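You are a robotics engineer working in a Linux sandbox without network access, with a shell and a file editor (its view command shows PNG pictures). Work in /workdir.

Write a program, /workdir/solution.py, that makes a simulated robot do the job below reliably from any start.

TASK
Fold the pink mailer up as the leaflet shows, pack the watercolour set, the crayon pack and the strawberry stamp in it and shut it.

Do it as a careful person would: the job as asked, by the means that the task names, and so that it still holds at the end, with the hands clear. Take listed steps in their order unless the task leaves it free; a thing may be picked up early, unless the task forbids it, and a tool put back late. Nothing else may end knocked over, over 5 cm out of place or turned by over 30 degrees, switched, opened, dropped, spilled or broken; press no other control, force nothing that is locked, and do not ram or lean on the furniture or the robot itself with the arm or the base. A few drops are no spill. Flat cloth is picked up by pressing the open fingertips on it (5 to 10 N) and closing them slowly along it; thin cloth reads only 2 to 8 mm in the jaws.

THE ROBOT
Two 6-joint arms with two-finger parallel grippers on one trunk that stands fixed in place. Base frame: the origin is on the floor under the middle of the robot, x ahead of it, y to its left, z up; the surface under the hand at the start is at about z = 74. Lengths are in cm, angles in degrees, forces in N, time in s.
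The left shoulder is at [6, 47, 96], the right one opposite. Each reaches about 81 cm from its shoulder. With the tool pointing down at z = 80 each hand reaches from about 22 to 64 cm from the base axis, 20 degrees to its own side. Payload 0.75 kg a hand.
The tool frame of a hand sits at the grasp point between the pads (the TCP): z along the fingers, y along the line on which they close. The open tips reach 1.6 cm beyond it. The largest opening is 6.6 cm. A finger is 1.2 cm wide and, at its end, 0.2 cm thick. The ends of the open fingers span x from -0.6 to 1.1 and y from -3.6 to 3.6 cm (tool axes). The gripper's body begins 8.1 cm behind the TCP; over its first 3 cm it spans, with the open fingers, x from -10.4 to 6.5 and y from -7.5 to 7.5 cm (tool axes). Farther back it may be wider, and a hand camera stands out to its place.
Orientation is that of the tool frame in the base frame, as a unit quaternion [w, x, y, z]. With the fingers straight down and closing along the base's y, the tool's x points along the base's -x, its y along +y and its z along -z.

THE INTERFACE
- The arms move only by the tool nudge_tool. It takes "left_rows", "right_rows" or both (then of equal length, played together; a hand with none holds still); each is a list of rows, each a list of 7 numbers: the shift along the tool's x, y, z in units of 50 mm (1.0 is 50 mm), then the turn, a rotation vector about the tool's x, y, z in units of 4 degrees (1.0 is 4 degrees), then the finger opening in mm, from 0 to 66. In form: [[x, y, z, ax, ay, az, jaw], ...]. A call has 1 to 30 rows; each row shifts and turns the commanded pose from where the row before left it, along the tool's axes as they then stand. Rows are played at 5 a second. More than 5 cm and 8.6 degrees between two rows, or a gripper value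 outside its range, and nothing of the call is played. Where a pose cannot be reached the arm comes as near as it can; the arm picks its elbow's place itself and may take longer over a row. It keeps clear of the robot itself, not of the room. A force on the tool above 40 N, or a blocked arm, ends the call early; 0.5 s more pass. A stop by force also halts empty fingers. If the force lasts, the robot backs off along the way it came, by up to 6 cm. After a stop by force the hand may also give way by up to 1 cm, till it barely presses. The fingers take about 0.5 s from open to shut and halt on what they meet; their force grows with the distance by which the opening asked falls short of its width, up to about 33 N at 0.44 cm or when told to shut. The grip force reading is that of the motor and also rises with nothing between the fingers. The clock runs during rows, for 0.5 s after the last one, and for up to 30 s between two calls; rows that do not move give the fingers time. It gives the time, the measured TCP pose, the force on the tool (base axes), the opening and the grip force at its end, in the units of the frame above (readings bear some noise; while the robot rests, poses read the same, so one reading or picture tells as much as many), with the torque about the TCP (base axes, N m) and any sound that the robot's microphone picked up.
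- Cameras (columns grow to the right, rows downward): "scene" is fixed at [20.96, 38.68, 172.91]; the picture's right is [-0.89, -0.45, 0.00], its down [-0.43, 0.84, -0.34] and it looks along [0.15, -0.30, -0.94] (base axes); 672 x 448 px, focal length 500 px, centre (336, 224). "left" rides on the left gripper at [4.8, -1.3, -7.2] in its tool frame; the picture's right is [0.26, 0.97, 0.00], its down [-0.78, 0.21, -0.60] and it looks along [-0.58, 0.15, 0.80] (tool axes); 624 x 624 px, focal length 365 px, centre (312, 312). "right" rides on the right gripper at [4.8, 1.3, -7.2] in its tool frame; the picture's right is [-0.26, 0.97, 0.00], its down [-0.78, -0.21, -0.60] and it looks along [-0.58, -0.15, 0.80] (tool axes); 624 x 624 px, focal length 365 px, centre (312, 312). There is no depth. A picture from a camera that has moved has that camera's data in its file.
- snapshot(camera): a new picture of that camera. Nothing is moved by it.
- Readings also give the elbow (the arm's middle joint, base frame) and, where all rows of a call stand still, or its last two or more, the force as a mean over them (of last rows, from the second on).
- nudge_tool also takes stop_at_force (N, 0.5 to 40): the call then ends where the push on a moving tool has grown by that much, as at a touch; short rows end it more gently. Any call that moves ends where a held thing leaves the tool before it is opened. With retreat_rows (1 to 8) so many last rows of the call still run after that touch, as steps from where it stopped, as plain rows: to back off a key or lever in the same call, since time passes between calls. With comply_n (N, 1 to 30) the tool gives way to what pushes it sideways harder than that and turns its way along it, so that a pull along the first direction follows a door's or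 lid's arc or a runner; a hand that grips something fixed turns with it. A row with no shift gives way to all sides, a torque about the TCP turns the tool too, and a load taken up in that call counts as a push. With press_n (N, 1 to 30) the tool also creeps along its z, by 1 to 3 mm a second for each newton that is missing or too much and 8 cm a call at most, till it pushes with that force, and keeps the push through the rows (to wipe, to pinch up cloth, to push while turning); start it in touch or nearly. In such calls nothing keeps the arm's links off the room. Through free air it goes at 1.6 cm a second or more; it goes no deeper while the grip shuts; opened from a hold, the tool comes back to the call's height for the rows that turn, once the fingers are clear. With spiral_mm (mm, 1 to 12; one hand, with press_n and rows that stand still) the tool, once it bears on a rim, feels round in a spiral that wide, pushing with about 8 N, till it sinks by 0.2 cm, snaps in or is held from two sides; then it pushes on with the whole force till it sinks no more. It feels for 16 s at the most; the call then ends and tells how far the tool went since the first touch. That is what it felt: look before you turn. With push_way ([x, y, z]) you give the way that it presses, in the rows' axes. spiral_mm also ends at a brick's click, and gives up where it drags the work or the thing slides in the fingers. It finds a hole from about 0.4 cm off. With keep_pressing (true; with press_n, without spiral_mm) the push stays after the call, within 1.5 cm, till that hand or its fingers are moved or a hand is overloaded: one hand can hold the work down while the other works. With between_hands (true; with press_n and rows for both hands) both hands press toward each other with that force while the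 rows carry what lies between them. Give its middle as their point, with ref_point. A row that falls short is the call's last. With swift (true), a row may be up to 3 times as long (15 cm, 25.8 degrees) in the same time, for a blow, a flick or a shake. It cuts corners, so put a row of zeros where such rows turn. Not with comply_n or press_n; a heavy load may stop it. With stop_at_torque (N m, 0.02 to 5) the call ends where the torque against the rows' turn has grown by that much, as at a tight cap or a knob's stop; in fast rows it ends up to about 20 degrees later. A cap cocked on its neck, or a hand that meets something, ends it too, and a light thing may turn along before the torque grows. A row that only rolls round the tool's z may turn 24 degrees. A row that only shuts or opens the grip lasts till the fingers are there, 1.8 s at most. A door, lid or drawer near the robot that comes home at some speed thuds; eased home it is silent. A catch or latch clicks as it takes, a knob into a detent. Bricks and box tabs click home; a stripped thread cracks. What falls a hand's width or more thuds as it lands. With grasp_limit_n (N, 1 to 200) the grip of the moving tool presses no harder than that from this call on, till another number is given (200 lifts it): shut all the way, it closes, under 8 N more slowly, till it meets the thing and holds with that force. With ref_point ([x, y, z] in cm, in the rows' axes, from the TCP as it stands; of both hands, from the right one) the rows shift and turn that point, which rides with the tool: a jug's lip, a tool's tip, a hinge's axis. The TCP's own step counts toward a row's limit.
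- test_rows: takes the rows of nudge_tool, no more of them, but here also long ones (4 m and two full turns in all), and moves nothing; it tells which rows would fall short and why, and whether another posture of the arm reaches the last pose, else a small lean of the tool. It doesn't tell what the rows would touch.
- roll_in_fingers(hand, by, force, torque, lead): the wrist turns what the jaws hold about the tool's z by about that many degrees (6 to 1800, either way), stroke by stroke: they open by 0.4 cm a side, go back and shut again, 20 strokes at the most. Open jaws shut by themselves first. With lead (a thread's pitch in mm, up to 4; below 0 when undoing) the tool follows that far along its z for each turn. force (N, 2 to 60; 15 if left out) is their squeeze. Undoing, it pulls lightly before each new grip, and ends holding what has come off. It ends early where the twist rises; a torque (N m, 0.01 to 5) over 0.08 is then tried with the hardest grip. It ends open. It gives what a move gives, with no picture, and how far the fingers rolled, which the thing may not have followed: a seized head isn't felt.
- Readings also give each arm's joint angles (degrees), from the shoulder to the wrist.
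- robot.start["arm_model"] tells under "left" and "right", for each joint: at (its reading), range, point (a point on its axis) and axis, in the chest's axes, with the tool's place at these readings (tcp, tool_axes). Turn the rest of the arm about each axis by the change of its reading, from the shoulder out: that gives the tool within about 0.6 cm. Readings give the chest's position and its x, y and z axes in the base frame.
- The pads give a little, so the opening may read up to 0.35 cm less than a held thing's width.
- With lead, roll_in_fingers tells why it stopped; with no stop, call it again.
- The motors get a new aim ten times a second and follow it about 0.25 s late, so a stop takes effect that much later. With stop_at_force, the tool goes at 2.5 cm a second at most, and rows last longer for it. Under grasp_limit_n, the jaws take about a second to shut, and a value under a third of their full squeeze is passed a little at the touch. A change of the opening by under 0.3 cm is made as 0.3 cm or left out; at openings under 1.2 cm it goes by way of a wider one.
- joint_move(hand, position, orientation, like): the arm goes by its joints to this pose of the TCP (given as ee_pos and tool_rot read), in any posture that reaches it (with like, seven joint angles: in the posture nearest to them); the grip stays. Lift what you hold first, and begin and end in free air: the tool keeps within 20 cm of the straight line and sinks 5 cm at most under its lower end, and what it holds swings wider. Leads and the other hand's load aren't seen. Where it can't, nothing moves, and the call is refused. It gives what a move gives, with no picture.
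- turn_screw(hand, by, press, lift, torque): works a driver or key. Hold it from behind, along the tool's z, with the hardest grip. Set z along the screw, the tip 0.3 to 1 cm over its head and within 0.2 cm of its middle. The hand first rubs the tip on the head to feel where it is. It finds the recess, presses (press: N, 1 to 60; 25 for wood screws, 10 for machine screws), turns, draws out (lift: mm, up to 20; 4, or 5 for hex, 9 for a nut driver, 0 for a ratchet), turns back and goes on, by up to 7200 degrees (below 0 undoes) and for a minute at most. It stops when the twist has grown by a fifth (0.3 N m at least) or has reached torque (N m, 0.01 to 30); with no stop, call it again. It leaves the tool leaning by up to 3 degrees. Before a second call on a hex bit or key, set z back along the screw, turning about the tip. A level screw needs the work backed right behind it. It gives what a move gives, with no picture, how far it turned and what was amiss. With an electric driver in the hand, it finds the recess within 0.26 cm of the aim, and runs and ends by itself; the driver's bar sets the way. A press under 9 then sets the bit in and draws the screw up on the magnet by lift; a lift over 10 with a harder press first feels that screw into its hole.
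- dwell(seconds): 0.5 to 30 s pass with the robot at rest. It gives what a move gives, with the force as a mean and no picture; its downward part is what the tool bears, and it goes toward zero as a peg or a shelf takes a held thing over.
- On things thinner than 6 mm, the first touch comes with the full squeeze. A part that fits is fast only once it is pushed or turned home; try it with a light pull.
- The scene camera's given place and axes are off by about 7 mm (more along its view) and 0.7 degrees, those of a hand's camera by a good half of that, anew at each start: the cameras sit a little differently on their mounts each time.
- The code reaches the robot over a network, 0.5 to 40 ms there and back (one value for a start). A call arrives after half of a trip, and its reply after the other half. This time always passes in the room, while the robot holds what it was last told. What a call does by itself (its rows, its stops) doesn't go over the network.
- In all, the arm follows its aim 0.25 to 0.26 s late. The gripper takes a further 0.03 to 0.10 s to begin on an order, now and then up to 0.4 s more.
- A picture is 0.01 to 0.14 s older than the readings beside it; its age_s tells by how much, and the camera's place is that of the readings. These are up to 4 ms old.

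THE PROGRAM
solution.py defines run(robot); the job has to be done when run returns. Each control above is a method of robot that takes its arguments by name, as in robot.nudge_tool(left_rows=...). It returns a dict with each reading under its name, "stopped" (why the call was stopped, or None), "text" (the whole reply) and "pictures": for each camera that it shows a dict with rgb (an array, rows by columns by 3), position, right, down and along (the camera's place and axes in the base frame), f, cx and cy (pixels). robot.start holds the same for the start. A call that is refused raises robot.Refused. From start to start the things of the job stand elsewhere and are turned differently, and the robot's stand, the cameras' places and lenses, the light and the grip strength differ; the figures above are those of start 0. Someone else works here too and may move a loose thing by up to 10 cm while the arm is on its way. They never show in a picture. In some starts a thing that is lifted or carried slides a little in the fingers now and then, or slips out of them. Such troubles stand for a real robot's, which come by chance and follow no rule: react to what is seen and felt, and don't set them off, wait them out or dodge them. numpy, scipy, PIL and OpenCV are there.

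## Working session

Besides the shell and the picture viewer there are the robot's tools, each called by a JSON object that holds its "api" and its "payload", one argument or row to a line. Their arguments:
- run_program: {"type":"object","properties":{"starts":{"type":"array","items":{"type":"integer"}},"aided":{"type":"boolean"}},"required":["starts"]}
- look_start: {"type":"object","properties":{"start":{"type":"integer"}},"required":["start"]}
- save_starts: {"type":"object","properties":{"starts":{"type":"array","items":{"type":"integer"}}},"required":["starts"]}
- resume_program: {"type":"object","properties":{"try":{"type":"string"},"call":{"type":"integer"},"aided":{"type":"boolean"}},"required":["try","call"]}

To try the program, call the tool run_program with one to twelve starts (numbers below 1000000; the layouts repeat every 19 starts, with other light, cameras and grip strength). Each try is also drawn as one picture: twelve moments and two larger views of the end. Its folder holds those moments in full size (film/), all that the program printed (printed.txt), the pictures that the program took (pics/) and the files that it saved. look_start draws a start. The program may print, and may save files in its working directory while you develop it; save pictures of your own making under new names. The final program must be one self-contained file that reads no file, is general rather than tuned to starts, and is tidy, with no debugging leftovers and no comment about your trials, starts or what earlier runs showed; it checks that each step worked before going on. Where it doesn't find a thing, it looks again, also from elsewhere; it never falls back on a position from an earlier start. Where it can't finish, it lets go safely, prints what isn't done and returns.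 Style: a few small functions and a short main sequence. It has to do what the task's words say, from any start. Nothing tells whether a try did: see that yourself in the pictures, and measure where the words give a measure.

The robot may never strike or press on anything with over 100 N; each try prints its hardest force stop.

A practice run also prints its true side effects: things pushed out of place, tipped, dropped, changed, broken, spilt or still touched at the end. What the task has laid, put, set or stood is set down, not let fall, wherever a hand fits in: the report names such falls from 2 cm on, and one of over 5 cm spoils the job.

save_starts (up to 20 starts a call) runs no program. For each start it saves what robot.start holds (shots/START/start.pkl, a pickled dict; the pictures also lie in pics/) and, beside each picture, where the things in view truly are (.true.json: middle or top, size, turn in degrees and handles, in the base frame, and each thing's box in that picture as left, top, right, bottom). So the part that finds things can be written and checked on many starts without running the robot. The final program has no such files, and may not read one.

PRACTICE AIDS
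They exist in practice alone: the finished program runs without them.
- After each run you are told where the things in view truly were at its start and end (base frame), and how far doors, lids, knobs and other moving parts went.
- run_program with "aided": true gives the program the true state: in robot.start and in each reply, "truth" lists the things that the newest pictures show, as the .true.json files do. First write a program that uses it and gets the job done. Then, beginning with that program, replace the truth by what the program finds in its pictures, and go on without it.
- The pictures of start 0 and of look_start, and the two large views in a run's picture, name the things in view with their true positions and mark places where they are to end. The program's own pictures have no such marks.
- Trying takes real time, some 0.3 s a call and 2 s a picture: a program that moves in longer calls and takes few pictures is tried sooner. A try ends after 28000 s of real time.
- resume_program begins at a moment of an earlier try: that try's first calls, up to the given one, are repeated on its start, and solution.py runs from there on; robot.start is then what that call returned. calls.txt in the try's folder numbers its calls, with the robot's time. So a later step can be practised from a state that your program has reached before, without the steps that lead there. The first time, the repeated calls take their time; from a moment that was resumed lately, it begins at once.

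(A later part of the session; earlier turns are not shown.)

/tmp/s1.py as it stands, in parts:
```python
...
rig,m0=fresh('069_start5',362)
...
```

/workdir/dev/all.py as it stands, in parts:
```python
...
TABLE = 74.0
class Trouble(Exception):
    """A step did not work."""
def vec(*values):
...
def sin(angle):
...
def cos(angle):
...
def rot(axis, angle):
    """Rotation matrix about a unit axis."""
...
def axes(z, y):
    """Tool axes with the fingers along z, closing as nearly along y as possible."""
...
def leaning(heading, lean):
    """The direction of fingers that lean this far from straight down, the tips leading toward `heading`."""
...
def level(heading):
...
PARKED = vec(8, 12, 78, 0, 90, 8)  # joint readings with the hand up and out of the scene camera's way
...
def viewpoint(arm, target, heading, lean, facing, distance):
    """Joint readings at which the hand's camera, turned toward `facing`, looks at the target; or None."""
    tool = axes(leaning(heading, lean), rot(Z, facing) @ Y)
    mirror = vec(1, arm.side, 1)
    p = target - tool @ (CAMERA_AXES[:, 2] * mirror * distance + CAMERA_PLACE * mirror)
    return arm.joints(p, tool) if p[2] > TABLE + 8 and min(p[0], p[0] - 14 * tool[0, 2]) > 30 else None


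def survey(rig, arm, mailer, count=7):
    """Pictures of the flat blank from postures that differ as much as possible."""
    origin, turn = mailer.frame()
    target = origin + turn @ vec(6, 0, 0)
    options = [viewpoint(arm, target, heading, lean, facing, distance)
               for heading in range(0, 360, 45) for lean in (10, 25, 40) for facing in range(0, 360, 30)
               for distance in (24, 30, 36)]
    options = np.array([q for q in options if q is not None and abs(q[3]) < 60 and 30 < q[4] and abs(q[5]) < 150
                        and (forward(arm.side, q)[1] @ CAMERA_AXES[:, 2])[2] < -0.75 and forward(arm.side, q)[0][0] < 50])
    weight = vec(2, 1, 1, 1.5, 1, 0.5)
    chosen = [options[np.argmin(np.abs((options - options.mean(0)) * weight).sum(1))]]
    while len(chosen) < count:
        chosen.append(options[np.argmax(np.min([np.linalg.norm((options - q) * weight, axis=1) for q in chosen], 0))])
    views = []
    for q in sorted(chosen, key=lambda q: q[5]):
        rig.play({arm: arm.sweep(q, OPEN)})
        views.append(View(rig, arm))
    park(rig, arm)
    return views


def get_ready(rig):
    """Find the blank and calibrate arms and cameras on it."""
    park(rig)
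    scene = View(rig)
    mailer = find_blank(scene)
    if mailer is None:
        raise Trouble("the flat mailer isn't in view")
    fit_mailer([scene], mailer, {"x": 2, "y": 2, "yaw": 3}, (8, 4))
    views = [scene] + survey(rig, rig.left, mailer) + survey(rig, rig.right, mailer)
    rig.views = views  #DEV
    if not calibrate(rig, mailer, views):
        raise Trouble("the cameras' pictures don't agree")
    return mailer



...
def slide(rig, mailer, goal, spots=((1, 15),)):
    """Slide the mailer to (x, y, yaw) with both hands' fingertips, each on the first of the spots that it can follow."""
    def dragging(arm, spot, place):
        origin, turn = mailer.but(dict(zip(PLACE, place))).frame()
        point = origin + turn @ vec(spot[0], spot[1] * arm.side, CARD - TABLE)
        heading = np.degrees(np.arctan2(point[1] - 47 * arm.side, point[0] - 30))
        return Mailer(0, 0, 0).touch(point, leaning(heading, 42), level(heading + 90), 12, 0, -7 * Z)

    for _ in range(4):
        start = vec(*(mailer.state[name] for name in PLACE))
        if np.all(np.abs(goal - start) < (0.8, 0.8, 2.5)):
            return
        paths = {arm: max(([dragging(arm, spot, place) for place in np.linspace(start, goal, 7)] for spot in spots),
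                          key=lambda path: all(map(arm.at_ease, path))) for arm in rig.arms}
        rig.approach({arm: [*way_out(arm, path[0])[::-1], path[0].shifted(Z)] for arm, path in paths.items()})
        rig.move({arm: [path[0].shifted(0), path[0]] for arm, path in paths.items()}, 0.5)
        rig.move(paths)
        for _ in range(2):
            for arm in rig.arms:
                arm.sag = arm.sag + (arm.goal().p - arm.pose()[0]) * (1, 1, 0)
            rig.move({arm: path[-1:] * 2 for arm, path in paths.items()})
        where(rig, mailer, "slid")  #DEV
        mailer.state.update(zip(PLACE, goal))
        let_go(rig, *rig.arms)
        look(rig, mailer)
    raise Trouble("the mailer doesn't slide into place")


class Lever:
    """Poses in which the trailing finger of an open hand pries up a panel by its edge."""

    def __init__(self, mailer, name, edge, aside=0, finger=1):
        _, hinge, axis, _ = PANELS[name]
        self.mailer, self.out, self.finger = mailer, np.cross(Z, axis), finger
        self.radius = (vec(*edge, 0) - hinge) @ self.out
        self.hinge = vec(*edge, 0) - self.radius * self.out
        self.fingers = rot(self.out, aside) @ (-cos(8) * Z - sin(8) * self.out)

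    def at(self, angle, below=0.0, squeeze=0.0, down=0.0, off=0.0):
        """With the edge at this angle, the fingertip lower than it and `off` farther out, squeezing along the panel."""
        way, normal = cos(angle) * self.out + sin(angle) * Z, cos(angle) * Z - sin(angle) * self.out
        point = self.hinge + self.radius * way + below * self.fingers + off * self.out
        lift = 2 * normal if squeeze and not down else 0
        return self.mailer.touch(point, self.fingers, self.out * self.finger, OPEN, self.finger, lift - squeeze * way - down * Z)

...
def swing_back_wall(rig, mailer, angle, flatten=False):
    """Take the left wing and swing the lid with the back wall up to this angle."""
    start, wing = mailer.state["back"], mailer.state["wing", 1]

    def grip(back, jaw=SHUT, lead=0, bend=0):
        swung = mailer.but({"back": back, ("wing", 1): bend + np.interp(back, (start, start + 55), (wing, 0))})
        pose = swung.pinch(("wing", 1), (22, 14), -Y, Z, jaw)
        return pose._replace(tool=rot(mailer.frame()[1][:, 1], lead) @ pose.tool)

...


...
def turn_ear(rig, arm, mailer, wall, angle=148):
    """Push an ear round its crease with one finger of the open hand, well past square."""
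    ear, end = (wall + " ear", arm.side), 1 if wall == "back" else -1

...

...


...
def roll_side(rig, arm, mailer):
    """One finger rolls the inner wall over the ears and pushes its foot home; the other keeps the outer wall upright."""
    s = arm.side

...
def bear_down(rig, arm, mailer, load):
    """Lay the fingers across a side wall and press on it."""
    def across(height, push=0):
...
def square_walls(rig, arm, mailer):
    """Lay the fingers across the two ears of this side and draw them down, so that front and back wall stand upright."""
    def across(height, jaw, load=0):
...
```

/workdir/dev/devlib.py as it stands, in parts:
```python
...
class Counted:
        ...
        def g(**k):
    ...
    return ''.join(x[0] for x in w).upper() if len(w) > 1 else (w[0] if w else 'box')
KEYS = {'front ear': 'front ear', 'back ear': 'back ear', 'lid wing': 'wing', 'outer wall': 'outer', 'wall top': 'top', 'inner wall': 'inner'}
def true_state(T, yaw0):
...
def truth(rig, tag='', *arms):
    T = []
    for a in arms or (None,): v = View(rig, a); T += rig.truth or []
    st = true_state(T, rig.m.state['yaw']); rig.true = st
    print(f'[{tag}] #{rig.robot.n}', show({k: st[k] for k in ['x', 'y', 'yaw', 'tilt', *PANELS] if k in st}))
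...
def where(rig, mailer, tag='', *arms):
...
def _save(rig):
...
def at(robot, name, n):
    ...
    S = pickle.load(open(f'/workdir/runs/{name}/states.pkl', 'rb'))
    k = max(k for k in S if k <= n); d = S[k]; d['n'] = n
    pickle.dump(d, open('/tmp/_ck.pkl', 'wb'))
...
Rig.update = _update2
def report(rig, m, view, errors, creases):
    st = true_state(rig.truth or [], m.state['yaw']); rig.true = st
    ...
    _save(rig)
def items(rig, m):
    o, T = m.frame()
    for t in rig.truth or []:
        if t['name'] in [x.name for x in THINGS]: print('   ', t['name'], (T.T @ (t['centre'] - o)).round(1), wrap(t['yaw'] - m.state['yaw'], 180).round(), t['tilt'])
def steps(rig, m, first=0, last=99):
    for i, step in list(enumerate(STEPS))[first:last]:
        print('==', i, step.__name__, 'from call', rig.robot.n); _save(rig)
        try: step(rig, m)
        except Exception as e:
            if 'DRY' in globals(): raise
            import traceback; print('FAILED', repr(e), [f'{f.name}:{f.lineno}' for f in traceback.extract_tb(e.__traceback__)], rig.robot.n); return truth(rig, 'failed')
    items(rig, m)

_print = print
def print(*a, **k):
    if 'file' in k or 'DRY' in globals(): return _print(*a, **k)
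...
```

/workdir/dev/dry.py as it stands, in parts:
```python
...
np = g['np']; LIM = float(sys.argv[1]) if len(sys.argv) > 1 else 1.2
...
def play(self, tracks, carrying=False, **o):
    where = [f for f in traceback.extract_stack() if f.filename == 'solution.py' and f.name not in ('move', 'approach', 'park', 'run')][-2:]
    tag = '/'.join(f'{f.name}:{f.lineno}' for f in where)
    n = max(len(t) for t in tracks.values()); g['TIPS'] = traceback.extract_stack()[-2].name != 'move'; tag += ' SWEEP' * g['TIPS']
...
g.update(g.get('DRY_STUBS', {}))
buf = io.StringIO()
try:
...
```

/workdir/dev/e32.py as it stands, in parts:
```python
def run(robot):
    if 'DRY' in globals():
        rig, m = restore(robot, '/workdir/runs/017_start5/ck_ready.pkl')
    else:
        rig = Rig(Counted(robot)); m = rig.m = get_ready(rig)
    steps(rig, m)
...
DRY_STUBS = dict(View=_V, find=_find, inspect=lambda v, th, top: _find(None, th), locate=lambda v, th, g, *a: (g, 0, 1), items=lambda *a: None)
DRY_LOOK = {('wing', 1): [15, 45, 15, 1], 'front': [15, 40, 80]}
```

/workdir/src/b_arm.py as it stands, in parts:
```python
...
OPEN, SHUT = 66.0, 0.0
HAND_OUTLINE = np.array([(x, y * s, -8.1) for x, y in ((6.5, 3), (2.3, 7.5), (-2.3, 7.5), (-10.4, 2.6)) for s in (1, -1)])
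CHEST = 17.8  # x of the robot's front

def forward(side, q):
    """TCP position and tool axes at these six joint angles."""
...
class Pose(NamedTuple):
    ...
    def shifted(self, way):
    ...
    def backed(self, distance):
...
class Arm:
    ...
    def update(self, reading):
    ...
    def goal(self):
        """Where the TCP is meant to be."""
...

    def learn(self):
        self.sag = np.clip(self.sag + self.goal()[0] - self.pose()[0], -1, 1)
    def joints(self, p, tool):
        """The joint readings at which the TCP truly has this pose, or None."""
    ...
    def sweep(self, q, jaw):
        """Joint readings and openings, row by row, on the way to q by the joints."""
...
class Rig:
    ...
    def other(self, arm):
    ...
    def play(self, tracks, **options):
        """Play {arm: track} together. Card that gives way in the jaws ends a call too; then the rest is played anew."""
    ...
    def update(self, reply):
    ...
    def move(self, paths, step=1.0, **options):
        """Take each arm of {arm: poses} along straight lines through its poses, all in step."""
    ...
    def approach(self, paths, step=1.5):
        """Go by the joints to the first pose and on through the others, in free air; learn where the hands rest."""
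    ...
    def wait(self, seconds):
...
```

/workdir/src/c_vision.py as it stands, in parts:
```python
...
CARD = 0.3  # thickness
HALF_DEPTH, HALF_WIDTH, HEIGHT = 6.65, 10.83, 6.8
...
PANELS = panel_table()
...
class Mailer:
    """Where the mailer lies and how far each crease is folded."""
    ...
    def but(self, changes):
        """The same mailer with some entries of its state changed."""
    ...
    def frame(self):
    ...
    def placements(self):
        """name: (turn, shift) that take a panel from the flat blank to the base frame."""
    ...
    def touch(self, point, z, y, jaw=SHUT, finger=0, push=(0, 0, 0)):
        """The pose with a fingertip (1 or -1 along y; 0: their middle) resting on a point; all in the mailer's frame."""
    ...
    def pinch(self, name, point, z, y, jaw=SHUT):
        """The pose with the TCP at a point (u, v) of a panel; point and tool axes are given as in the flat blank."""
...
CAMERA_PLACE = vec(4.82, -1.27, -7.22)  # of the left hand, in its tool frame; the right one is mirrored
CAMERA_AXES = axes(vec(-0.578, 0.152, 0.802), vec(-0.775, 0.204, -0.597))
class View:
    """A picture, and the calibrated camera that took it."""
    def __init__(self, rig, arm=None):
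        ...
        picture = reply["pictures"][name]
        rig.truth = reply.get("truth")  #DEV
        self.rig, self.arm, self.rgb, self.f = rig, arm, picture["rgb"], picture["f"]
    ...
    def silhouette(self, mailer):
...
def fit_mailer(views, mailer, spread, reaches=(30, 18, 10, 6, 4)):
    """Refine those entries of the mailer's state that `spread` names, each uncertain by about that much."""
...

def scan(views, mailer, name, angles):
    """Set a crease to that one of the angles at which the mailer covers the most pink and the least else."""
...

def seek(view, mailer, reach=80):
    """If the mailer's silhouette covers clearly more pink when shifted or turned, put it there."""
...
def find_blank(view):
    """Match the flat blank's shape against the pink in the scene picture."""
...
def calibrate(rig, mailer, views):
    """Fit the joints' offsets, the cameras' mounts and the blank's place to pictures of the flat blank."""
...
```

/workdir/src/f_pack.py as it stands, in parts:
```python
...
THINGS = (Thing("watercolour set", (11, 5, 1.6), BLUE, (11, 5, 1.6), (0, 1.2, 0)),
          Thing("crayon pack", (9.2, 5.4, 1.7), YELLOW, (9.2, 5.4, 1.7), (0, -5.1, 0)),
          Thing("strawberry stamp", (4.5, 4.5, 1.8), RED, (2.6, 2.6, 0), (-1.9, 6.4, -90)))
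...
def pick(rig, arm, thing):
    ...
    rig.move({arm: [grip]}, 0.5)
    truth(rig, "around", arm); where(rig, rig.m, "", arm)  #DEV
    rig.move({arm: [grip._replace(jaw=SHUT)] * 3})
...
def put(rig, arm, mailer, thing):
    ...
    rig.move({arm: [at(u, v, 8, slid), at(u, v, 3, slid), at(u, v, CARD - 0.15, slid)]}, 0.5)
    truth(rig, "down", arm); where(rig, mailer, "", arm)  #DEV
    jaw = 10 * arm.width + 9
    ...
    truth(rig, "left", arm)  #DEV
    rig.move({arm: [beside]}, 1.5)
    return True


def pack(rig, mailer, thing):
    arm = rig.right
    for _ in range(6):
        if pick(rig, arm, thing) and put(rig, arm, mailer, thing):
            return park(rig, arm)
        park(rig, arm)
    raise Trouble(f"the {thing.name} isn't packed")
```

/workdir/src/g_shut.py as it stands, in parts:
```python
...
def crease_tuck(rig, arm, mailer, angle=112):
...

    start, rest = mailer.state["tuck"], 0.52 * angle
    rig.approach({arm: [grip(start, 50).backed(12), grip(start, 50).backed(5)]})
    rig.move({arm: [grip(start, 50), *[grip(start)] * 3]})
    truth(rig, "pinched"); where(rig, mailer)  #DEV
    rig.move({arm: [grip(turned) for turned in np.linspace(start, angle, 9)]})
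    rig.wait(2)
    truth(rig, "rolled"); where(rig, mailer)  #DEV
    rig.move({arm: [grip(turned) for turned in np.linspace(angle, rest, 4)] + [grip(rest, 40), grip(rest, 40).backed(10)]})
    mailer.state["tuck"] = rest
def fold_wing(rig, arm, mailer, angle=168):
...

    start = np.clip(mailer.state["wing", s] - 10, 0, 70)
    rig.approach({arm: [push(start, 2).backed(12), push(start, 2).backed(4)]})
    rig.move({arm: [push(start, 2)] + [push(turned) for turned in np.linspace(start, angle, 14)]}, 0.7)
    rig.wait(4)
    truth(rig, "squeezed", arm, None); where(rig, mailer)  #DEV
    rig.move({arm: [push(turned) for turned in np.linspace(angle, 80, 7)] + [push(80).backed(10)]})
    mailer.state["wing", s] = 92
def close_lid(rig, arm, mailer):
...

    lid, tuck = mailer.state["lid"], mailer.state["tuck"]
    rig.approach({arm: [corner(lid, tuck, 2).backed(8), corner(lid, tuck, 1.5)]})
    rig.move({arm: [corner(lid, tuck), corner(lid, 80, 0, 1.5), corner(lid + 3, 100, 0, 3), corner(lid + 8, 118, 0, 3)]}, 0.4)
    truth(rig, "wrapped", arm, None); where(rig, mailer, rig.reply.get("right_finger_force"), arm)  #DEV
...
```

```bash
cd /workdir; cp -r src /tmp/src_old; cat > src/d_setup.py <<'E'


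# ---------------------------------------------------------------- getting ready and looking

PLACE = ("x", "y", "yaw")


def park(rig, *arms):
    rig.play({arm: arm.sweep(PARKED, OPEN) for arm in arms})


def way_out(arm, pose):
    """Poses that lead the hand back from this one and out to its own side, in front of the lid."""
    back = pose.backed(12 if pose.tool[2, 2] > -0.95 else 7).shifted(Z)
    return [back, back.shifted(vec(-3, 9 * arm.side, 3))]


def back_off(rig, *arms):
    """Take the hands off whatever they hold or press on."""
    paths = {}
    for arm in arms:
        if not arm.parked():
            loose = arm.goal().shifted(0)._replace(jaw=arm.jaw or min(10 * arm.width + 28, OPEN))
            paths[arm] = [loose, loose, loose.shifted(1.5 * Z), *way_out(arm, loose)]
    for count in (5, 4, 3):
        with suppress(Trouble):
            return paths and rig.move({arm: path[:count] for arm, path in paths.items()}, 1.5)


def let_go(rig, *arms):
    busy = [arm for arm in arms if not arm.parked()]
    if busy:
        back_off(rig, *busy)
        park(rig, *busy)


def viewpoint(arm, target, heading, lean, facing, distance):
    """Joint readings at which the hand's camera, turned toward `facing`, looks at the target; or None."""
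    tool = axes(leaning(heading, lean), rot(Z, facing) @ Y)
    mirror = vec(1, arm.side, 1)
    p = target - tool @ (CAMERA_AXES[:, 2] * mirror * distance + CAMERA_PLACE * mirror)
    return arm.joints(p, tool) if p[2] > TABLE + 8 and min(p[0], p[0] - 14 * tool[0, 2]) > 30 else None


def survey(rig, arm, mailer, count=7):
    """Pictures of the flat blank from postures that differ as much as possible."""
    origin, turn = mailer.frame()
    target = origin + turn @ vec(6, 0, 0)
    options = [viewpoint(arm, target, heading, lean, facing, distance)
               for heading in range(0, 360, 45) for lean in (10, 25, 40) for facing in range(0, 360, 30)
               for distance in (24, 30, 36)]
    options = np.array([q for q in options if q is not None and abs(q[3]) < 60 and 30 < q[4] and abs(q[5]) < 150
                        and (forward(arm.side, q)[1] @ CAMERA_AXES[:, 2])[2] < -0.75 and forward(arm.side, q)[0][0] < 50])
    weight = vec(2, 1, 1, 1.5, 1, 0.5)
    chosen = [options[np.argmin(np.abs((options - options.mean(0)) * weight).sum(1))]]
    while len(chosen) < count:
        chosen.append(options[np.argmax(np.min([np.linalg.norm((options - q) * weight, axis=1) for q in chosen], 0))])
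    views = []
    for q in sorted(chosen, key=lambda q: -q[5]) + [PARKED]:
        rig.play({arm: arm.sweep(q, OPEN)})
        views.append(View(rig, arm))
    return views


def get_ready(rig):
    """Find the blank and calibrate arms and cameras on it."""
    for _ in range(3):
        park(rig, *rig.arms)
        scene = View(rig)
        mailer = find_blank(scene) or find_blank(View(rig, rig.left)) or find_blank(View(rig, rig.right))
        if mailer:
            fit_mailer([scene], mailer, {"x": 2, "y": 2, "yaw": 3}, (8, 4))
            if calibrate(rig, mailer, [scene] + survey(rig, rig.left, mailer) + survey(rig, rig.right, mailer)):
                return mailer
    raise Trouble("the flat mailer can't be made out")


def look(rig, mailer, *creases):
    """Update the mailer's place and folds from the scene camera and those of parked hands; `creases` may be anywhere."""
    views = [View(rig)] + [View(rig, arm) for arm in rig.arms if arm.parked()]
    record(rig, mailer, views, creases)  #DEV
    seek(views[0], mailer)
    spread = {**{name: 6 for name in PANELS if mailer.state[name] or name in creases}, "x": 0.6, "y": 0.6, "yaw": 1.5}
    scan(views, mailer, {name: np.arange(-12, 112, 6) for name in creases})
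    for steps in (np.arange(-3, 4), np.arange(-2, 3) / 2):
        scan(views, mailer, {name: mailer.state[name] + steps * step for name, step in spread.items()})
    errors = fit_mailer(views, mailer, spread, (8, 5, 4))
    report(rig, mailer, views, errors, [k for k in spread if k in PANELS])  #DEV
E
cat > src/e_fold.py <<'E'


# ---------------------------------------------------------------- holding and moving the mailer

CLEAR_OF_LID = -1.5  # u at which an upright hand's camera misses the lid


def take_hold(rig, arm, free, contact, step):
    """Bring a hand through poses in free air and on into touch, unless it's there already."""
    if np.linalg.norm(contact[-1].p - arm.goal().p) > 1.5:
        back_off(rig, arm)
        rig.approach({arm: free})
        rig.move({arm: contact}, step)


def hold(rig, arm, mailer, spot, lean=45, jaw=20):
    """Press the mailer on the table at (u, v), the hand leaning out to its own side."""
    pose = mailer.touch((*spot, CARD), leaning(-90 * arm.side, lean), X * arm.side, jaw, 0, -10 * Z)
    take_hold(rig, arm, [*way_out(arm, pose)[::-1], pose.shifted(Z)], [pose.shifted(0), pose], 0.5)


def hold_bottom(rig, arm, mailer):
    hold(rig, arm, mailer, (-0.6, -4.5 + 2 * arm.side), 32, 52)


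def hold_ears(rig, arm, mailer):
    """Lay the fingers across the two ears of this side and draw them down, so that front and back wall stand upright."""
    def across(height, jaw, load=0):
        return mailer.touch((0, 8.6 * arm.side, height), leaning(-90 * arm.side, 72), X * arm.side, jaw, 0, -load * Z)

    take_hold(rig, arm, [across(13, OPEN).backed(5), across(8, OPEN)],
              [across(6.8, OPEN), across(6.5, OPEN, 3), across(6.2, 48, 5), across(5.8, 32, 7), across(5.5, 22, 6)], 0.3)


def bear_down(rig, arm, mailer, load=10):
    """Lay the fingers across a side wall and press on it."""
    def across(height, push=0):
        return mailer.touch((-2.5, 8.5 * arm.side, height), leaning(-90 * arm.side, 60), X * arm.side, 20, 0, -push * Z)

    take_hold(rig, arm, [across(10).backed(8), across(7.5)], [across(6.3), across(6, load), across(6, load)], 0.7)


def astride(mailer, height, jaw, load=0):
    """The right hand's pose with the fingers on both sides of the right wall, the camera toward the lid."""
    return mailer.touch((CLEAR_OF_LID, -10.45, height), -Z, -Y, jaw, 0, -load * Z)


def grip_wall(rig, mailer):
    """Take the finished right wall in the right hand and hold the mailer down by it."""
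    above = astride(mailer, 10, 40)
    take_hold(rig, rig.right, [above.shifted(vec(-4, -6, 4)), above],
              [astride(mailer, 4.5, 40), *[astride(mailer, 4.5, SHUT)] * 3, astride(mailer, 4.5, SHUT, 10)], 1)


def carry(rig, mailer, goal):
    """Slide the mailer to (x, y, yaw) by its right wall."""
    let_go(rig, rig.left)
    grip_wall(rig, mailer)
    rig.move({rig.right: [astride(mailer, 4.5, SHUT, 3)]})
    mailer.state.update(zip(PLACE, goal))
    rig.move({rig.right: [astride(mailer, 4.5, SHUT, load) for load in (3, 10)]})


def slide(rig, mailer, goal):
    """Slide the mailer to (x, y, yaw) with both hands' fingertips, each on the first spot that it can follow."""
    def dragging(arm, spot, place):
        origin, turn = mailer.but(dict(zip(PLACE, place))).frame()
        point = origin + turn @ vec(spot[0], spot[1] * arm.side, CARD - TABLE)
        heading = np.degrees(np.arctan2(point[1] - 47 * arm.side, point[0] - 30))
        return Mailer(0, 0, 0).touch(point, leaning(heading, 42), level(heading + 90), 12, 0, -10 * Z)

    spots = [(1, 15)] if mailer.state["back"] > 15 else [(9, 14), (2, 16), (12, 7), (21, 7), (-3, 22)]
    places = np.linspace([mailer.state[name] for name in PLACE], goal, 7)
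    paths = {arm: max(([dragging(arm, spot, place) for place in places] for spot in spots),
                      key=lambda path: all(map(arm.at_ease, path))) for arm in rig.arms}
    back_off(rig, *rig.arms)
    rig.approach({arm: [*way_out(arm, path[0])[::-1], path[0].shifted(Z)] for arm, path in paths.items()})
    rig.move({arm: [path[0].shifted(0), path[0]] for arm, path in paths.items()}, 0.5)
    rig.move(paths)
    for _ in range(2):
        for arm in rig.arms:
            arm.sag = arm.sag + (arm.goal().p - arm.pose()[0]) * (1, 1, 0)
        rig.move({arm: path[-1:] * 2 for arm, path in paths.items()})
    mailer.state.update(zip(PLACE, goal))
    let_go(rig, *rig.arms)


def bring(rig, mailer, goal):
    """See to it that the mailer lies at (x, y, yaw)."""
    for _ in range(5):
        if np.all(np.abs(np.subtract([mailer.state[name] for name in PLACE], goal)) < (1.3, 1.3, 4.5)):
            return
        (carry if mailer.state["top", -1] > 60 else slide)(rig, mailer, goal)
        look(rig, mailer)
    raise Trouble("the mailer doesn't slide into place")


# ---------------------------------------------------------------- folding

class Lever:
    """Poses in which the trailing finger of an open hand pries up a panel by its edge."""

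    def __init__(self, mailer, name, edge, aside=0, finger=1):
        _, hinge, axis, _ = PANELS[name]
        self.mailer, self.out, self.finger = mailer, np.cross(Z, axis), finger
        self.start = max(mailer.state[name], 0)
        self.radius = (vec(*edge, 0) - hinge) @ self.out
        self.hinge = vec(*edge, 0) - self.radius * self.out
        self.fingers = rot(self.out, aside) @ (-cos(8) * Z - sin(8) * self.out)

    def at(self, angle, below=0.0, squeeze=0.0, down=0.0, off=0.0):
        """With the edge at this angle, the fingertip lower than it and `off` farther out, squeezing along the panel."""
        way, normal = cos(angle) * self.out + sin(angle) * Z, cos(angle) * Z - sin(angle) * self.out
        point = self.hinge + self.radius * way + below * self.fingers + off * self.out
        lift = 2 * normal if squeeze and not down else 0
        return self.mailer.touch(point, self.fingers, self.out * self.finger, OPEN, self.finger, lift - squeeze * way - down * Z)

    def pry(self, rig, arm, end):
        """Take up the edge and raise it. Off the table only the friction of a hard squeeze can do that."""
        start = self.start if self.start > 6 else 0
        below, held = min(self.radius * sin(start), 1.5), rig.other(arm).goal()
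        down, squeeze = (4, 8) if below < 0.6 else (0, 5)
        rig.approach({arm: [self.at(start, -12, off=-3), self.at(start, -3, off=-0.5),
                            self.at(start, min(below, self.radius * sin(start) - 1.2), off=1)]})
        stroke = [self.at(start, below, 0, down, 0.7), self.at(start, below, squeeze, down)] + [
            self.at(angle, below, np.interp(angle, (45, 80), (squeeze, 1))) for angle in np.linspace(start, end, 13)[1:]]
        rig.move({arm: stroke, rig.other(arm): [held._replace(push=held.push * Z - pose.push * (0.25, 0.25, 0))
                                                for pose in stroke]}, 0.4)
        rig.wait(2)

    def leave(self, rig, arm, angle):
        """Let the panel spring back from this angle and go up."""
        rig.move({arm: [self.at(0.8 * angle, 1), self.at(0.5 * angle, 1, off=1), self.at(0.5 * angle, -3, off=0.5),
                        self.at(0.5 * angle, -10, off=-3)]})


def pry_wing(rig, arm, mailer):
    """Pry the left wing up, to serve as a handle for the lid and the back wall."""
    lever = Lever(mailer, ("wing", 1), (20.5, 15.53))
    end = 40 if lever.start < 8 else 85
    hold(rig, rig.right, mailer, (20.5, -5))
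    lever.pry(rig, arm, end)
    lever.leave(rig, arm, end)


def swing_back_wall(rig, arm, mailer, angle=148):
    """Take the left wing and swing the lid with the back wall up to this angle."""
    start, wing, lid = mailer.state["back"], mailer.state["wing", 1], mailer.state["lid"]

    def grip(back, jaw=SHUT, lead=0, bend=0):
        left = np.interp(back, (start, start + 55), (1, 0))
        swung = mailer.but({"back": back, "lid": lid * left, ("wing", 1): wing * left + bend})
        pose = swung.pinch(("wing", 1), (22, 14), -Y, Z, jaw)
        return pose._replace(tool=rot(mailer.frame()[1][:, 1], lead) @ pose.tool)

    hold(rig, rig.right, mailer, (4.5, -19))
    rig.approach({arm: [grip(start, 40).backed(10), grip(start, 40).backed(4)]})
    rig.move({arm: [grip(start, 40), *[grip(start)] * 3]})
    rig.move({arm: [grip(back, SHUT, -8) for back in np.linspace(start, angle, 20)[1:]]}, 0.8)
    rig.wait(6)
    rest, wing = 0.55 * angle, wing * (angle < 120)
    rig.move({arm: [grip(back) for back in np.linspace(angle, rest, 8)]})
    if not wing:  # the handle isn't needed any more: bend it flat again, out of the side flap's way
        rig.move({arm: [grip(rest, bend=-14), grip(rest, bend=-28)]})
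        rig.wait(2)
    rig.move({arm: [grip(rest), grip(rest, 45), grip(rest, 45).backed(8)]})
    mailer.state.update({"back": rest, "lid": 4, ("wing", 1): 16 if wing else 4})


def start_back_wall(rig, arm, mailer):
    swing_back_wall(rig, arm, mailer, 105)


def pry_front_wall(rig, arm, mailer):
    lever = Lever(mailer, "front", (-13.3, -3.5))
    end = 40 if lever.start < 8 else 85
    hold(rig, rig.right, mailer, (2, -6.5))
    lever.pry(rig, arm, end)
    lever.leave(rig, arm, end)


def push_front_wall(rig, arm, mailer):
    """Push the front wall so far over that it stays upright."""
    lever = Lever(mailer, "front", (-13.3, -2.3), 21)
    hold(rig, rig.right, mailer, (2.5, -9.5))
    lever.pry(rig, arm, 137)
    rig.wait(4)
    rig.move({arm: [lever.at(angle, 1.5) for angle in (120, 100, 80, 65)] + [lever.at(65, -7)]})
    mailer.state.update({"front": 84, ("front ear", 1): -9, ("front ear", -1): -9})


def turn_ear(rig, arm, mailer, wall, angle=148):
    """Push an ear round its crease with one finger of the open hand, well past square."""
    ear, end = (wall + " ear", arm.side), 1 if wall == "back" else -1

    def push(turned, off=0.4):
        state = {ear: turned, wall: np.interp(turned, (0, 90), (mailer.state[wall], 90))}
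        turn, shift = mailer.but({**dict.fromkeys(PLACE, 0), **state}).placements()[ear]
        point = shift + turn @ vec(8.8 * end, 14.8 * arm.side, -off) - TABLE * Z
        heading = arm.side * np.interp(turned, (-20, 0, 40, 140), (-78, -92, -92, -84 + 8 * end))
        lean = 42 if wall == "back" else np.interp(turned, (-20, 60), (22, 42))
        return mailer.touch(point, leaning(heading, lean), level(heading - 90), OPEN, -arm.side * end)

    start, off = (0, 3) if wall == "back" else (-20, 3.5)  # pushing the front wall over bends its ears outward
    if mailer.state[ear] > 45:
        start, off = 35, 1.5
    rig.approach({arm: [push(start, off).backed(10), push(start, off)]})
    rig.move({arm: [push(turned) for turned in np.linspace(start, angle, 13)]}, 0.8)
    rig.wait(4)
    rig.move({arm: [push(turned) for turned in np.linspace(angle, 70, 6)] + [push(70).backed(10)]})
    mailer.state[ear] = 82


def turn_ears(rig, arm, mailer):
    hold_bottom(rig, rig.other(arm), mailer)
    for wall in ("front", "back"):
        if mailer.state[wall + " ear", arm.side] < EAR_IN:
            turn_ear(rig, arm, mailer, wall)


def hold_for_flap(rig, arm, mailer):
    if arm is rig.right:
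        hold_bottom(rig, rig.left, mailer)
    else:
        grip_wall(rig, mailer)


def kink_flap(rig, arm, mailer):
    """Pry up the inner wall at the end of a side flap, so that its edge stays off the table."""
    lever = Lever(mailer, ("inner", arm.side), (-1, 24.87 * arm.side), 0, arm.side)
    hold_for_flap(rig, arm, mailer)
    lever.pry(rig, arm, 55)
    lever.leave(rig, arm, 55)
    mailer.state["inner", arm.side] = 20


def lift_flap(rig, arm, mailer):
    """Slip the lower finger of the open hand under a side flap and stand it up."""
    def under(angle, radius=11.5):
        point = -1, arm.side * (HALF_WIDTH + radius * cos(angle)), 0.25 + radius * sin(angle)
        return mailer.touch(point, leaning(-90 * arm.side, np.interp(angle, (0, 40), (44, 55))), Y, OPEN, arm.side)

    hold_for_flap(rig, arm, mailer)
    rig.approach({arm: [under(30, 21), under(5, 15.2)]})
    rig.move({arm: [under(0, 14.6), under(0, 12.6)]}, 0.5)
    rig.move({arm: [under(angle) for angle in range(10, 91, 10)]}, 0.7)
    rig.wait(2)
    rig.move({arm: [under(80), under(60), under(40, 14), under(40, 22)]})
    mailer.state["outer", arm.side] = 36


def roll_side(rig, arm, mailer):
    """One finger rolls the inner wall over the ears and pushes its foot home; the other keeps the outer wall upright."""
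    s = arm.side

    def poses(*path):  # v and w of the leading fingertip, lean, opening
        return [mailer.touch((CLEAR_OF_LID, v * s, w), leaning(-90 * s, lean), -Y, jaw, s) for v, w, lean, jaw in path]

    if arm is rig.right:
        hold_ears(rig, rig.left, mailer)
    else:
        grip_wall(rig, mailer)
    rig.approach({arm: poses((26, 15, 16, 30), (25.5, 5, 16, 30))})
    rig.move({arm: poses((22.5, 5.2, 16, 40), (19.5, 7, 19, 55), (16.5, 9, 22, 66))}, 0.8)
    rig.move({arm: poses((13, 10.2, 26, 66), (10.3, 10.5, 26, 66), (8.4, 10.1, 26, 66), (6.8, 8.6, 26, 66),
                         (6.2, 6.7, 26, 58), (6.5, 5.1, 22, 49), (6.7, 3.2, 12, 44), (7.2, 1.6, 3, 39),
                         (7.3, 0.1, 0, 37))}, 0.5)
    truth(rig, "low", arm); where(rig, mailer, "", arm)  #DEV
    rig.move({arm: poses((10, 0.2, 0, 10), *[(10.45, 0.3, 0, SHUT)] * 3)}, 0.25)
    truth(rig, "shut", arm); where(rig, mailer, "", arm)  #DEV
    rig.move({arm: poses((8.5, 0.6, 0, 36), (6, 1.5, 3, 66), (5.6, 5, 14, 66), (6.2, 9, 24, 66), (9, 12, 24, 66))}, 0.6)
    bear_down(rig, arm, mailer, 16)
    back_off(rig, arm)
    mailer.state.update({(name, s): 90 for name in ("outer", "top", "inner", "front ear", "back ear")}, front=90, back=90)
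E
python3 - <<'E'
s=open('/workdir/src/g_shut.py').read()
s=s.replace('''    start, rest = mailer.state["tuck"], 0.52 * angle
''','''    start, rest = mailer.state["tuck"], 0.52 * angle
    bear_down(rig, rig.other(arm), mailer)
''').replace('''    start = np.clip(mailer.state["wing", s] - 10, 0, 70)
''','''    start = np.clip(mailer.state["wing", s] - 10, 0, 70)
    bear_down(rig, rig.other(arm), mailer)
''').replace('''    lid, tuck = mailer.state["lid"], mailer.state["tuck"]
''','''    lid, tuck = mailer.state["lid"], mailer.state["tuck"]
    let_go(rig, rig.other(arm))
''')
import re
s=s.replace('''    truth(rig, "pinched"); where(rig, mailer)  #DEV\n''','').replace('''    truth(rig, "rolled"); where(rig, mailer)  #DEV\n''','').replace('''    truth(rig, "squeezed", arm, None); where(rig, mailer)  #DEV\n''','')
s=re.sub(r'truth\(rig, "(\w+)", arm, None\)',r'truth(rig, "\1", None)',s)
open('/workdir/src/g_shut.py','w').write(s)
s=open('/workdir/src/b_arm.py').read()
s=s.replace('''CHEST = 17.8''','''PARKED = vec(-3, 0, 101, 24, 83, -102)  # joint readings with the hand out of the way, its camera toward the mailer
CHEST = 17.8''').replace('''    def learn(self):''','''    def parked(self):
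        return np.allclose(self.aim, PARKED, atol=3)

    def learn(self):''')
open('/workdir/src/b_arm.py','w').write(s)
s=open('/workdir/src/c_vision.py').read()
a=s.index('def scan('); b=s.index('def seek(')
s=s[:a]+'''def scan(views, mailer, choices):
    """Set entries of the state, one by one, to that choice with which the mailer covers the most pink and the least else."""
    votes = [view.votes() for view in views]

    def merit(name, value):
        shapes = (view.silhouette(mailer.but({name: value})) for view in views)
        return sum(cv2.mean(vote, shape)[0] * cv2.countNonZero(shape) for vote, shape in zip(votes, shapes))

    for name, values in choices.items():
        mailer.state[name] = max(values, key=lambda value: merit(name, value) - 3 * abs(value - mailer.state[name]))


'''+s[b:]
s=s.replace('''        rig.truth = reply.get("truth")  #DEV''','''        rig.truth = self.truth = reply.get("truth")  #DEV''')
open('/workdir/src/c_vision.py','w').write(s)
s=open('/workdir/src/f_pack.py').read()
s=s.replace('''def pack(rig, mailer, thing):
    arm = rig.right
    for _ in range(6):
        if pick''','''def pack(rig, mailer, thing):
    arm = rig.right
    for _ in range(6):
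        bring(rig, mailer, FOR_PACKING)
        let_go(rig, *rig.arms)
        if pick''')
s=s.replace('''    rig.move({arm: [beside]}, 1.5)
    return True''','''    items(rig, mailer)  #DEV
    rig.move({arm: [beside]}, 1.5)
    return True''')
s=s.replace('''    truth(rig, "around", arm); where(rig, rig.m, "", arm)  #DEV''','''    where(rig, rig.m, "around", arm)  #DEV''').replace('''    truth(rig, "down", arm); where(rig, mailer, "", arm)  #DEV''','''    where(rig, mailer, "down", arm)  #DEV''')
open('/workdir/src/f_pack.py','w').write(s)
E
cat > src/h_main.py <<'E'


# ---------------------------------------------------------------- the job

EAR_IN = 62
# Places (x, y, yaw) of the mailer at which both hands reach what they need.
FOR_WING, FOR_WALLS, FOR_RIGHT, FOR_LEFT = (28.5, 12.5, -6), (41, 12.5, -1), (35, 11.5, -6), (42, 0.5, 15)
FOR_PACKING, FOR_LID = (32, 0, 25), (39, 0, 0)

# Where, with which hand, what to do, and how far which creases have to stay folded after it.
FOLDING = (
    (FOR_WING, "left", pry_wing, {("wing", 1): 38}),
    (FOR_WING, "left", start_back_wall, {"back": 28}),
    (FOR_WALLS, "left", pry_front_wall, {"front": 12}),
    (FOR_WALLS, "left", push_front_wall, {"front": 74}),
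    (FOR_WALLS, "left", swing_back_wall, {"back": 70}),
    (FOR_WALLS, "left", turn_ears, {("front ear", 1): EAR_IN, ("back ear", 1): EAR_IN}),
    (FOR_WALLS, "right", turn_ears, {("front ear", -1): EAR_IN, ("back ear", -1): EAR_IN}),
    (FOR_RIGHT, "right", kink_flap, {("inner", -1): 11}),
    (FOR_RIGHT, "right", lift_flap, {("outer", -1): 18}),
    (FOR_RIGHT, "right", roll_side, {("outer", -1): 80, ("top", -1): 65, ("inner", -1): 65}),
    (FOR_LEFT, "left", kink_flap, {("inner", 1): 11}),
    (FOR_LEFT, "left", lift_flap, {("outer", 1): 18}),
    (FOR_LEFT, "left", roll_side, {("outer", 1): 80, ("top", 1): 65, ("inner", 1): 65}))
SHUTTING = (
    (FOR_LID, "left", fold_wing, {("wing", 1): 84}),
    (FOR_LID, "right", crease_tuck, {"tuck": 45}),
    (FOR_LID, "right", fold_wing, {("wing", -1): 84}),
    (FOR_LID, "right", close_lid, {"lid": 84}))


def fold(rig, mailer, place, hand, action, wanted):
    """Do one step of the leaflet, again if need be, till the cameras show that it holds."""
    arm = getattr(rig, hand)
    for tries in range(5):
        if all(mailer.state[name] >= angle for name, angle in wanted.items()):
            return
        if tries == 4:
            raise Trouble(f"{action.__name__.replace('_', ' ')} with the {hand} hand doesn't work")
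        try:
            bring(rig, mailer, place)
            back_off(rig, arm)
            action(rig, arm, mailer)
            park(rig, arm)
        except Trouble as trouble:
            print("Starting over:", trouble)
            failed(rig, trouble)  #DEV
            let_go(rig, *rig.arms)
        look(rig, mailer, *wanted)
E
python3 - <<'E'
s=open('/workdir/dev/devlib.py').read()
a=s.index('def report('); b=s.index('def items(')
s=s[:a]+'''def record(rig, m, views, creases):
    rig_prior[:] = [dict(m.state), creases, time.process_time()]
rig_prior = []
def report(rig, m, views, errors, creases):
    st = true_state([t for v in views for t in v.truth or []], m.state['yaw']); rig.true = st; rig.truth = [t for v in views for t in v.truth or []]
    n = lambda k: k if isinstance(k, str) else 'LR'[k[1] < 0] + ''.join(w[0] for w in k[0].split())
    keys = [k for k in ('x', 'y', 'yaw', *PANELS) if k in PLACE or abs(m.state[k]) > 6 or abs(st.get(k, 0)) > 6 or k in rig_prior[1]]
    def one(k):
        d = 1 if k in ('x', 'y') else 0
        off = k in st and abs(st[k] - m.state[k]) > (0.45 if d else 1.5 if k == 'yaw' else 5)
        return f"{n(k)}={m.state[k]:.{d}f}" + (f"(!{st[k]:.{d}f})" if off else '')
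    print(f"[look] #{rig.robot.n} t={rig.reply['time_s']:.0f}", *map(one, keys), f"e={np.mean(np.abs(errors) < 2):.2f}", *(['TILT', st['tilt']] if st.get('tilt', 0) > 2 else []))
    with open('looks.pkl', 'ab') as f:
        pickle.dump(([dict({k: v for k, v in v.__dict__.items() if k not in ('rig', 'arm', 'truth', 'rgb')}, png=cv2.imencode('.png', v.rgb)[1], armname=v.arm.name if v.arm else None) for v in views], rig_prior[0], rig_prior[1], st, rig.robot.n), f)
    _save(rig)
def failed(rig, e):
    import traceback; print('   at', [f'{f.name}:{f.lineno}' for f in traceback.extract_tb(e.__traceback__)][1:-1], rig.robot.n)
    if 'DRY' in globals(): raise e
    truth(rig, 'trouble')
'''+s[b:]
a=s.index('def steps('); b=s.index('_print = print')
s=s[:a]+'''def steps(rig, m, first=0, last=99):
    todo = [(fold, x) for x in FOLDING] + [(pack, (x,)) for x in THINGS] + [(fold, x) for x in SHUTTING]
    for i, (f, args) in list(enumerate(todo))[first:last]:
        print('==', i, args[0].name if f is pack else args[2].__name__, 'from call', rig.robot.n); _save(rig)
        try: f(rig, m, *args)
        except Exception as e:
            if 'DRY' in globals(): raise
            import traceback; print('FAILED', repr(e), [f'{f.name}:{f.lineno}' for f in traceback.extract_tb(e.__traceback__)], rig.robot.n); return truth(rig, 'failed')
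    let_go(rig, *rig.arms); print('END')

'''+s[b:]
s=s.replace("k = max(k for k in S if k <= n); d = S[k]; d['n'] = n","k = max(k for k in S if k <= n); d = S[k]; d['n'] = n; print('resumed from state', k, 'at call', n)")
s=s.replace("""    T = []
    for a in arms or (None,)""","""    T = []
    if globals().get('QUIET'): return
    for a in arms or (None,)""")
s=s.replace("""    for t in rig.truth or []:
        if t['name'] in [x.name""","""    for t in {t['name']: t for t in rig.truth or []}.values():
        if t['name'] in [x.name""")
open('/workdir/dev/devlib.py','w').write(s)
s=open('/workdir/dev/e32.py').read()
s=s.replace("DRY_LOOK = {('wing', 1): [15, 45, 15, 1], 'front': [15, 40, 80]}","DRY_LOOK = {('wing', 1): [22, 48], 'back': [44, 79], 'front': [17, 85]}")
s=s.replace("ck_ready.pkl')\n","ck_ready.pkl')\n        park(rig, *rig.arms); NOTES.clear()\n")
open('/workdir/dev/e32.py','w').write(s)
s=open('/workdir/dev/dry.py').read()
s=s.replace("'park', 'run')][-2:]","'park', 'run', 'steps', 'fold', 'take_hold', 'let_go', 'bring')][-2:]")
s=s.replace("tag = '/'.join(f'{f.name}:{f.lineno}' for f in where)","tag = g['STAGE'][0] + ' ' + '/'.join(f'{f.name}:{f.lineno}' for f in where)")
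s=s.replace("buf = io.StringIO()","buf = io.StringIO(); g['STAGE'] = ['']\ndef pr(*a, **k):\n    if a and a[0] == '==': g['STAGE'][0] = str(a[1])\n    print(*a, **k)\ng['print'] = pr")
open('/workdir/dev/dry.py','w').write(s)
E
dev/dryf.sh dev/e32.py
```

```text
dry ok; least margin (1, '4 swing_back_wall:880', 'left', 2, array([  4.,  66.,  54.,  79., 114.,  63.]))
1 start_back_wall:887/swing_back_wall:874 l finger-wing L 0.3
2 slide:795 r finger-back ear R 0.1; dummy-wing R 0.8
2 slide:795 l finger-back ear L 0.4
2 slide:799 l finger-back ear L 0.4
2 slide:799 r dummy-wing R 0.8
4 swing_back_wall:874 l finger-wing L 0.3
4 swing_back_wall:875 l finger-wing L 0.4; rail-table 0.5
4 swing_back_wall:878 l rail-table 0.6; dummy-table 0.8
5 turn_ears:934/turn_ear:924 l finger-front ear L 0.1; rail-wing L 0.0; cam-wing L 0.3
5 turn_ears:934/turn_ear:926 l rail-wing L 0.1; finger-front ear L 0.0
5 turn_ears:934/turn_ear:923 l cam-wing L 0.5
6 hold_bottom:739/hold:735 l rail-front 1.0; rail-lid 1.2
6 turn_ears:934/turn_ear:924 r finger-front ear R 0.1; rail-wing R 0.0; cam-other hand 1.4; cam-wing R 0.5
6 turn_ears:934/turn_ear:926 r rail-wing R 0.1; cam-other hand 1.4; finger-front ear R 0.0
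6 turn_ears:934/turn_ear:923 r cam-wing R 0.4
7 slide:792/back_off:655 l rail-front 1.0; rail-lid 1.2
7 hold_bottom:739/hold:735 l rail-front 1.0; rail-lid 1.2
7 kink_flap:948/pry:843 l rail-front 1.0; rail-lid 1.2
9 hold_ears:747/back_off:655 l rail-front 1.0; rail-lid 1.2
9 roll_side:979 r dummy-plate 1.9
9 roll_side:980 r dummy-plate 2.0; finger-inner R 0.2
9 roll_side:981 r finger-inner R 0.3; finger-front ear R 0.0
9 roll_side:985 r finger-front ear R 0.1
9 roll_side:987 r finger-front ear R 0.1
9 roll_side:988/bear_down:756 r cam-inner R 0.0; wrist-inner R 0.5; rail-inner R 1.1
9 roll_side:989/back_off:655 r rail-inner R 1.1; cam-inner R 0.1; wrist-inner R 0.5
10 carry:774/grip_wall:767 r cam-lid 1.0; cam-tuck 0.8; cam-wing R 1.1
10 carry:775 r cam-lid 1.2; cam-wing R 1.2
10 carry:777 r cam-lid 1.2; cam-wing R 1.2
10 kink_flap:948/pry:843 r cam-lid 1.2; cam-wing R 1.2
12 roll_side:980 l finger-inner L 0.2
12 roll_side:981 l finger-inner L 0.3; cam-wing L 0.8; finger-front ear L 0.0
12 roll_side:985 l finger-front ear L 0.0
12 roll_side:987 l finger-front ear L 0.1; cam-wing L 0.8; cam-lid 1.1
12 roll_side:988/bear_down:756 l cam-inner L 0.0; rail-wing L 0.7; wrist-inner L 0.5; rail-inner L 1.1
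12 roll_side:989/back_off:655 l rail-wing L 0.7; rail-inner L 1.1; cam-inner L 0.1; wrist-inner L 0.5
13 pack:1157/carry:775 r cam-lid 1.2; cam-wing R 1.2
13 pack:1157/carry:777 r rail-lid 0.0; rail-wing R 0.0; cam-wing R 0.0; wrist-lid 0.7; wrist-wing R 0.1; finger-wing R 0.0; cam-lid 0.0; wrist-tuck 0.6
13 pack:1158/back_off:655 r cam-lid 1.0; cam-wing R 1.1; cam-tuck 0.6
13 pack:1159/put:1135 r cam-lid 0.0; cam-tuck 0.1
13 pack:1159/put:1144 r cam-lid 0.0; cam-tuck 0.1; dummy-plate 2.5
13 pack:1159/put:1147 r cam-lid 0.0; dummy-plate 2.5; cam-tuck 0.1
14 pack:1159/put:1135 r cam-lid 0.0; cam-tuck 0.1
14 pack:1159/put:1144 r cam-lid 0.0; cam-tuck 0.1
14 pack:1159/put:1147 r cam-lid 0.0; cam-tuck 0.1
15 pack:1159/put:1135 SWEEP r dummy-wing R 2.3
15 pack:1159/put:1135 r rail-lid 0.2; rail-tuck 0.0; rail-wing L 0.4
15 pack:1159/put:1144 r rail-lid 0.2; rail-tuck 0.1; rail-wing L 0.4; rail-plate 1.7
15 pack:1159/put:1147 r rail-plate 1.7; rail-lid 0.2; rail-wing L 0.4; finger-front 0.2; rail-tuck 0.1
16 carry:774/grip_wall:767 r cam-lid 1.0; cam-tuck 0.8; cam-wing R 1.1
16 carry:775 r cam-lid 1.2; cam-wing R 1.2
16 carry:777 r cam-lid 1.2; cam-wing R 1.2
16 bear_down:756/back_off:655 r cam-lid 1.0; cam-wing R 1.1; cam-tuck 0.6
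16 fold_wing:1192/bear_down:756 r rail-wing R 1.1
16 fold_wing:1194 l cam-wing L 0.2; rail-wing L 0.1; dummy-wing L 0.4; finger-wing L 0.4
16 fold_wing:1196 l rail-wing L 0.1; cam-wing L 0.2; dummy-wing L 0.4; finger-wing L 0.4
17 back_off:655 r rail-wing R 1.1
17 crease_tuck:1176 r rail-wing R 1.2
17 crease_tuck:1178 r rail-wing R 1.2
18 fold_wing:1194 r cam-wing R 0.0; rail-wing R 0.0; dummy-wing R 0.3
18 fold_wing:1196 r rail-wing R 0.3; cam-wing R 0.0; dummy-wing R 0.3
19 close_lid:1219 r finger-lid 0.1; finger-wing R 0.1
19 close_lid:1221 r finger-lid 0.1; finger-wing R 0.1
```

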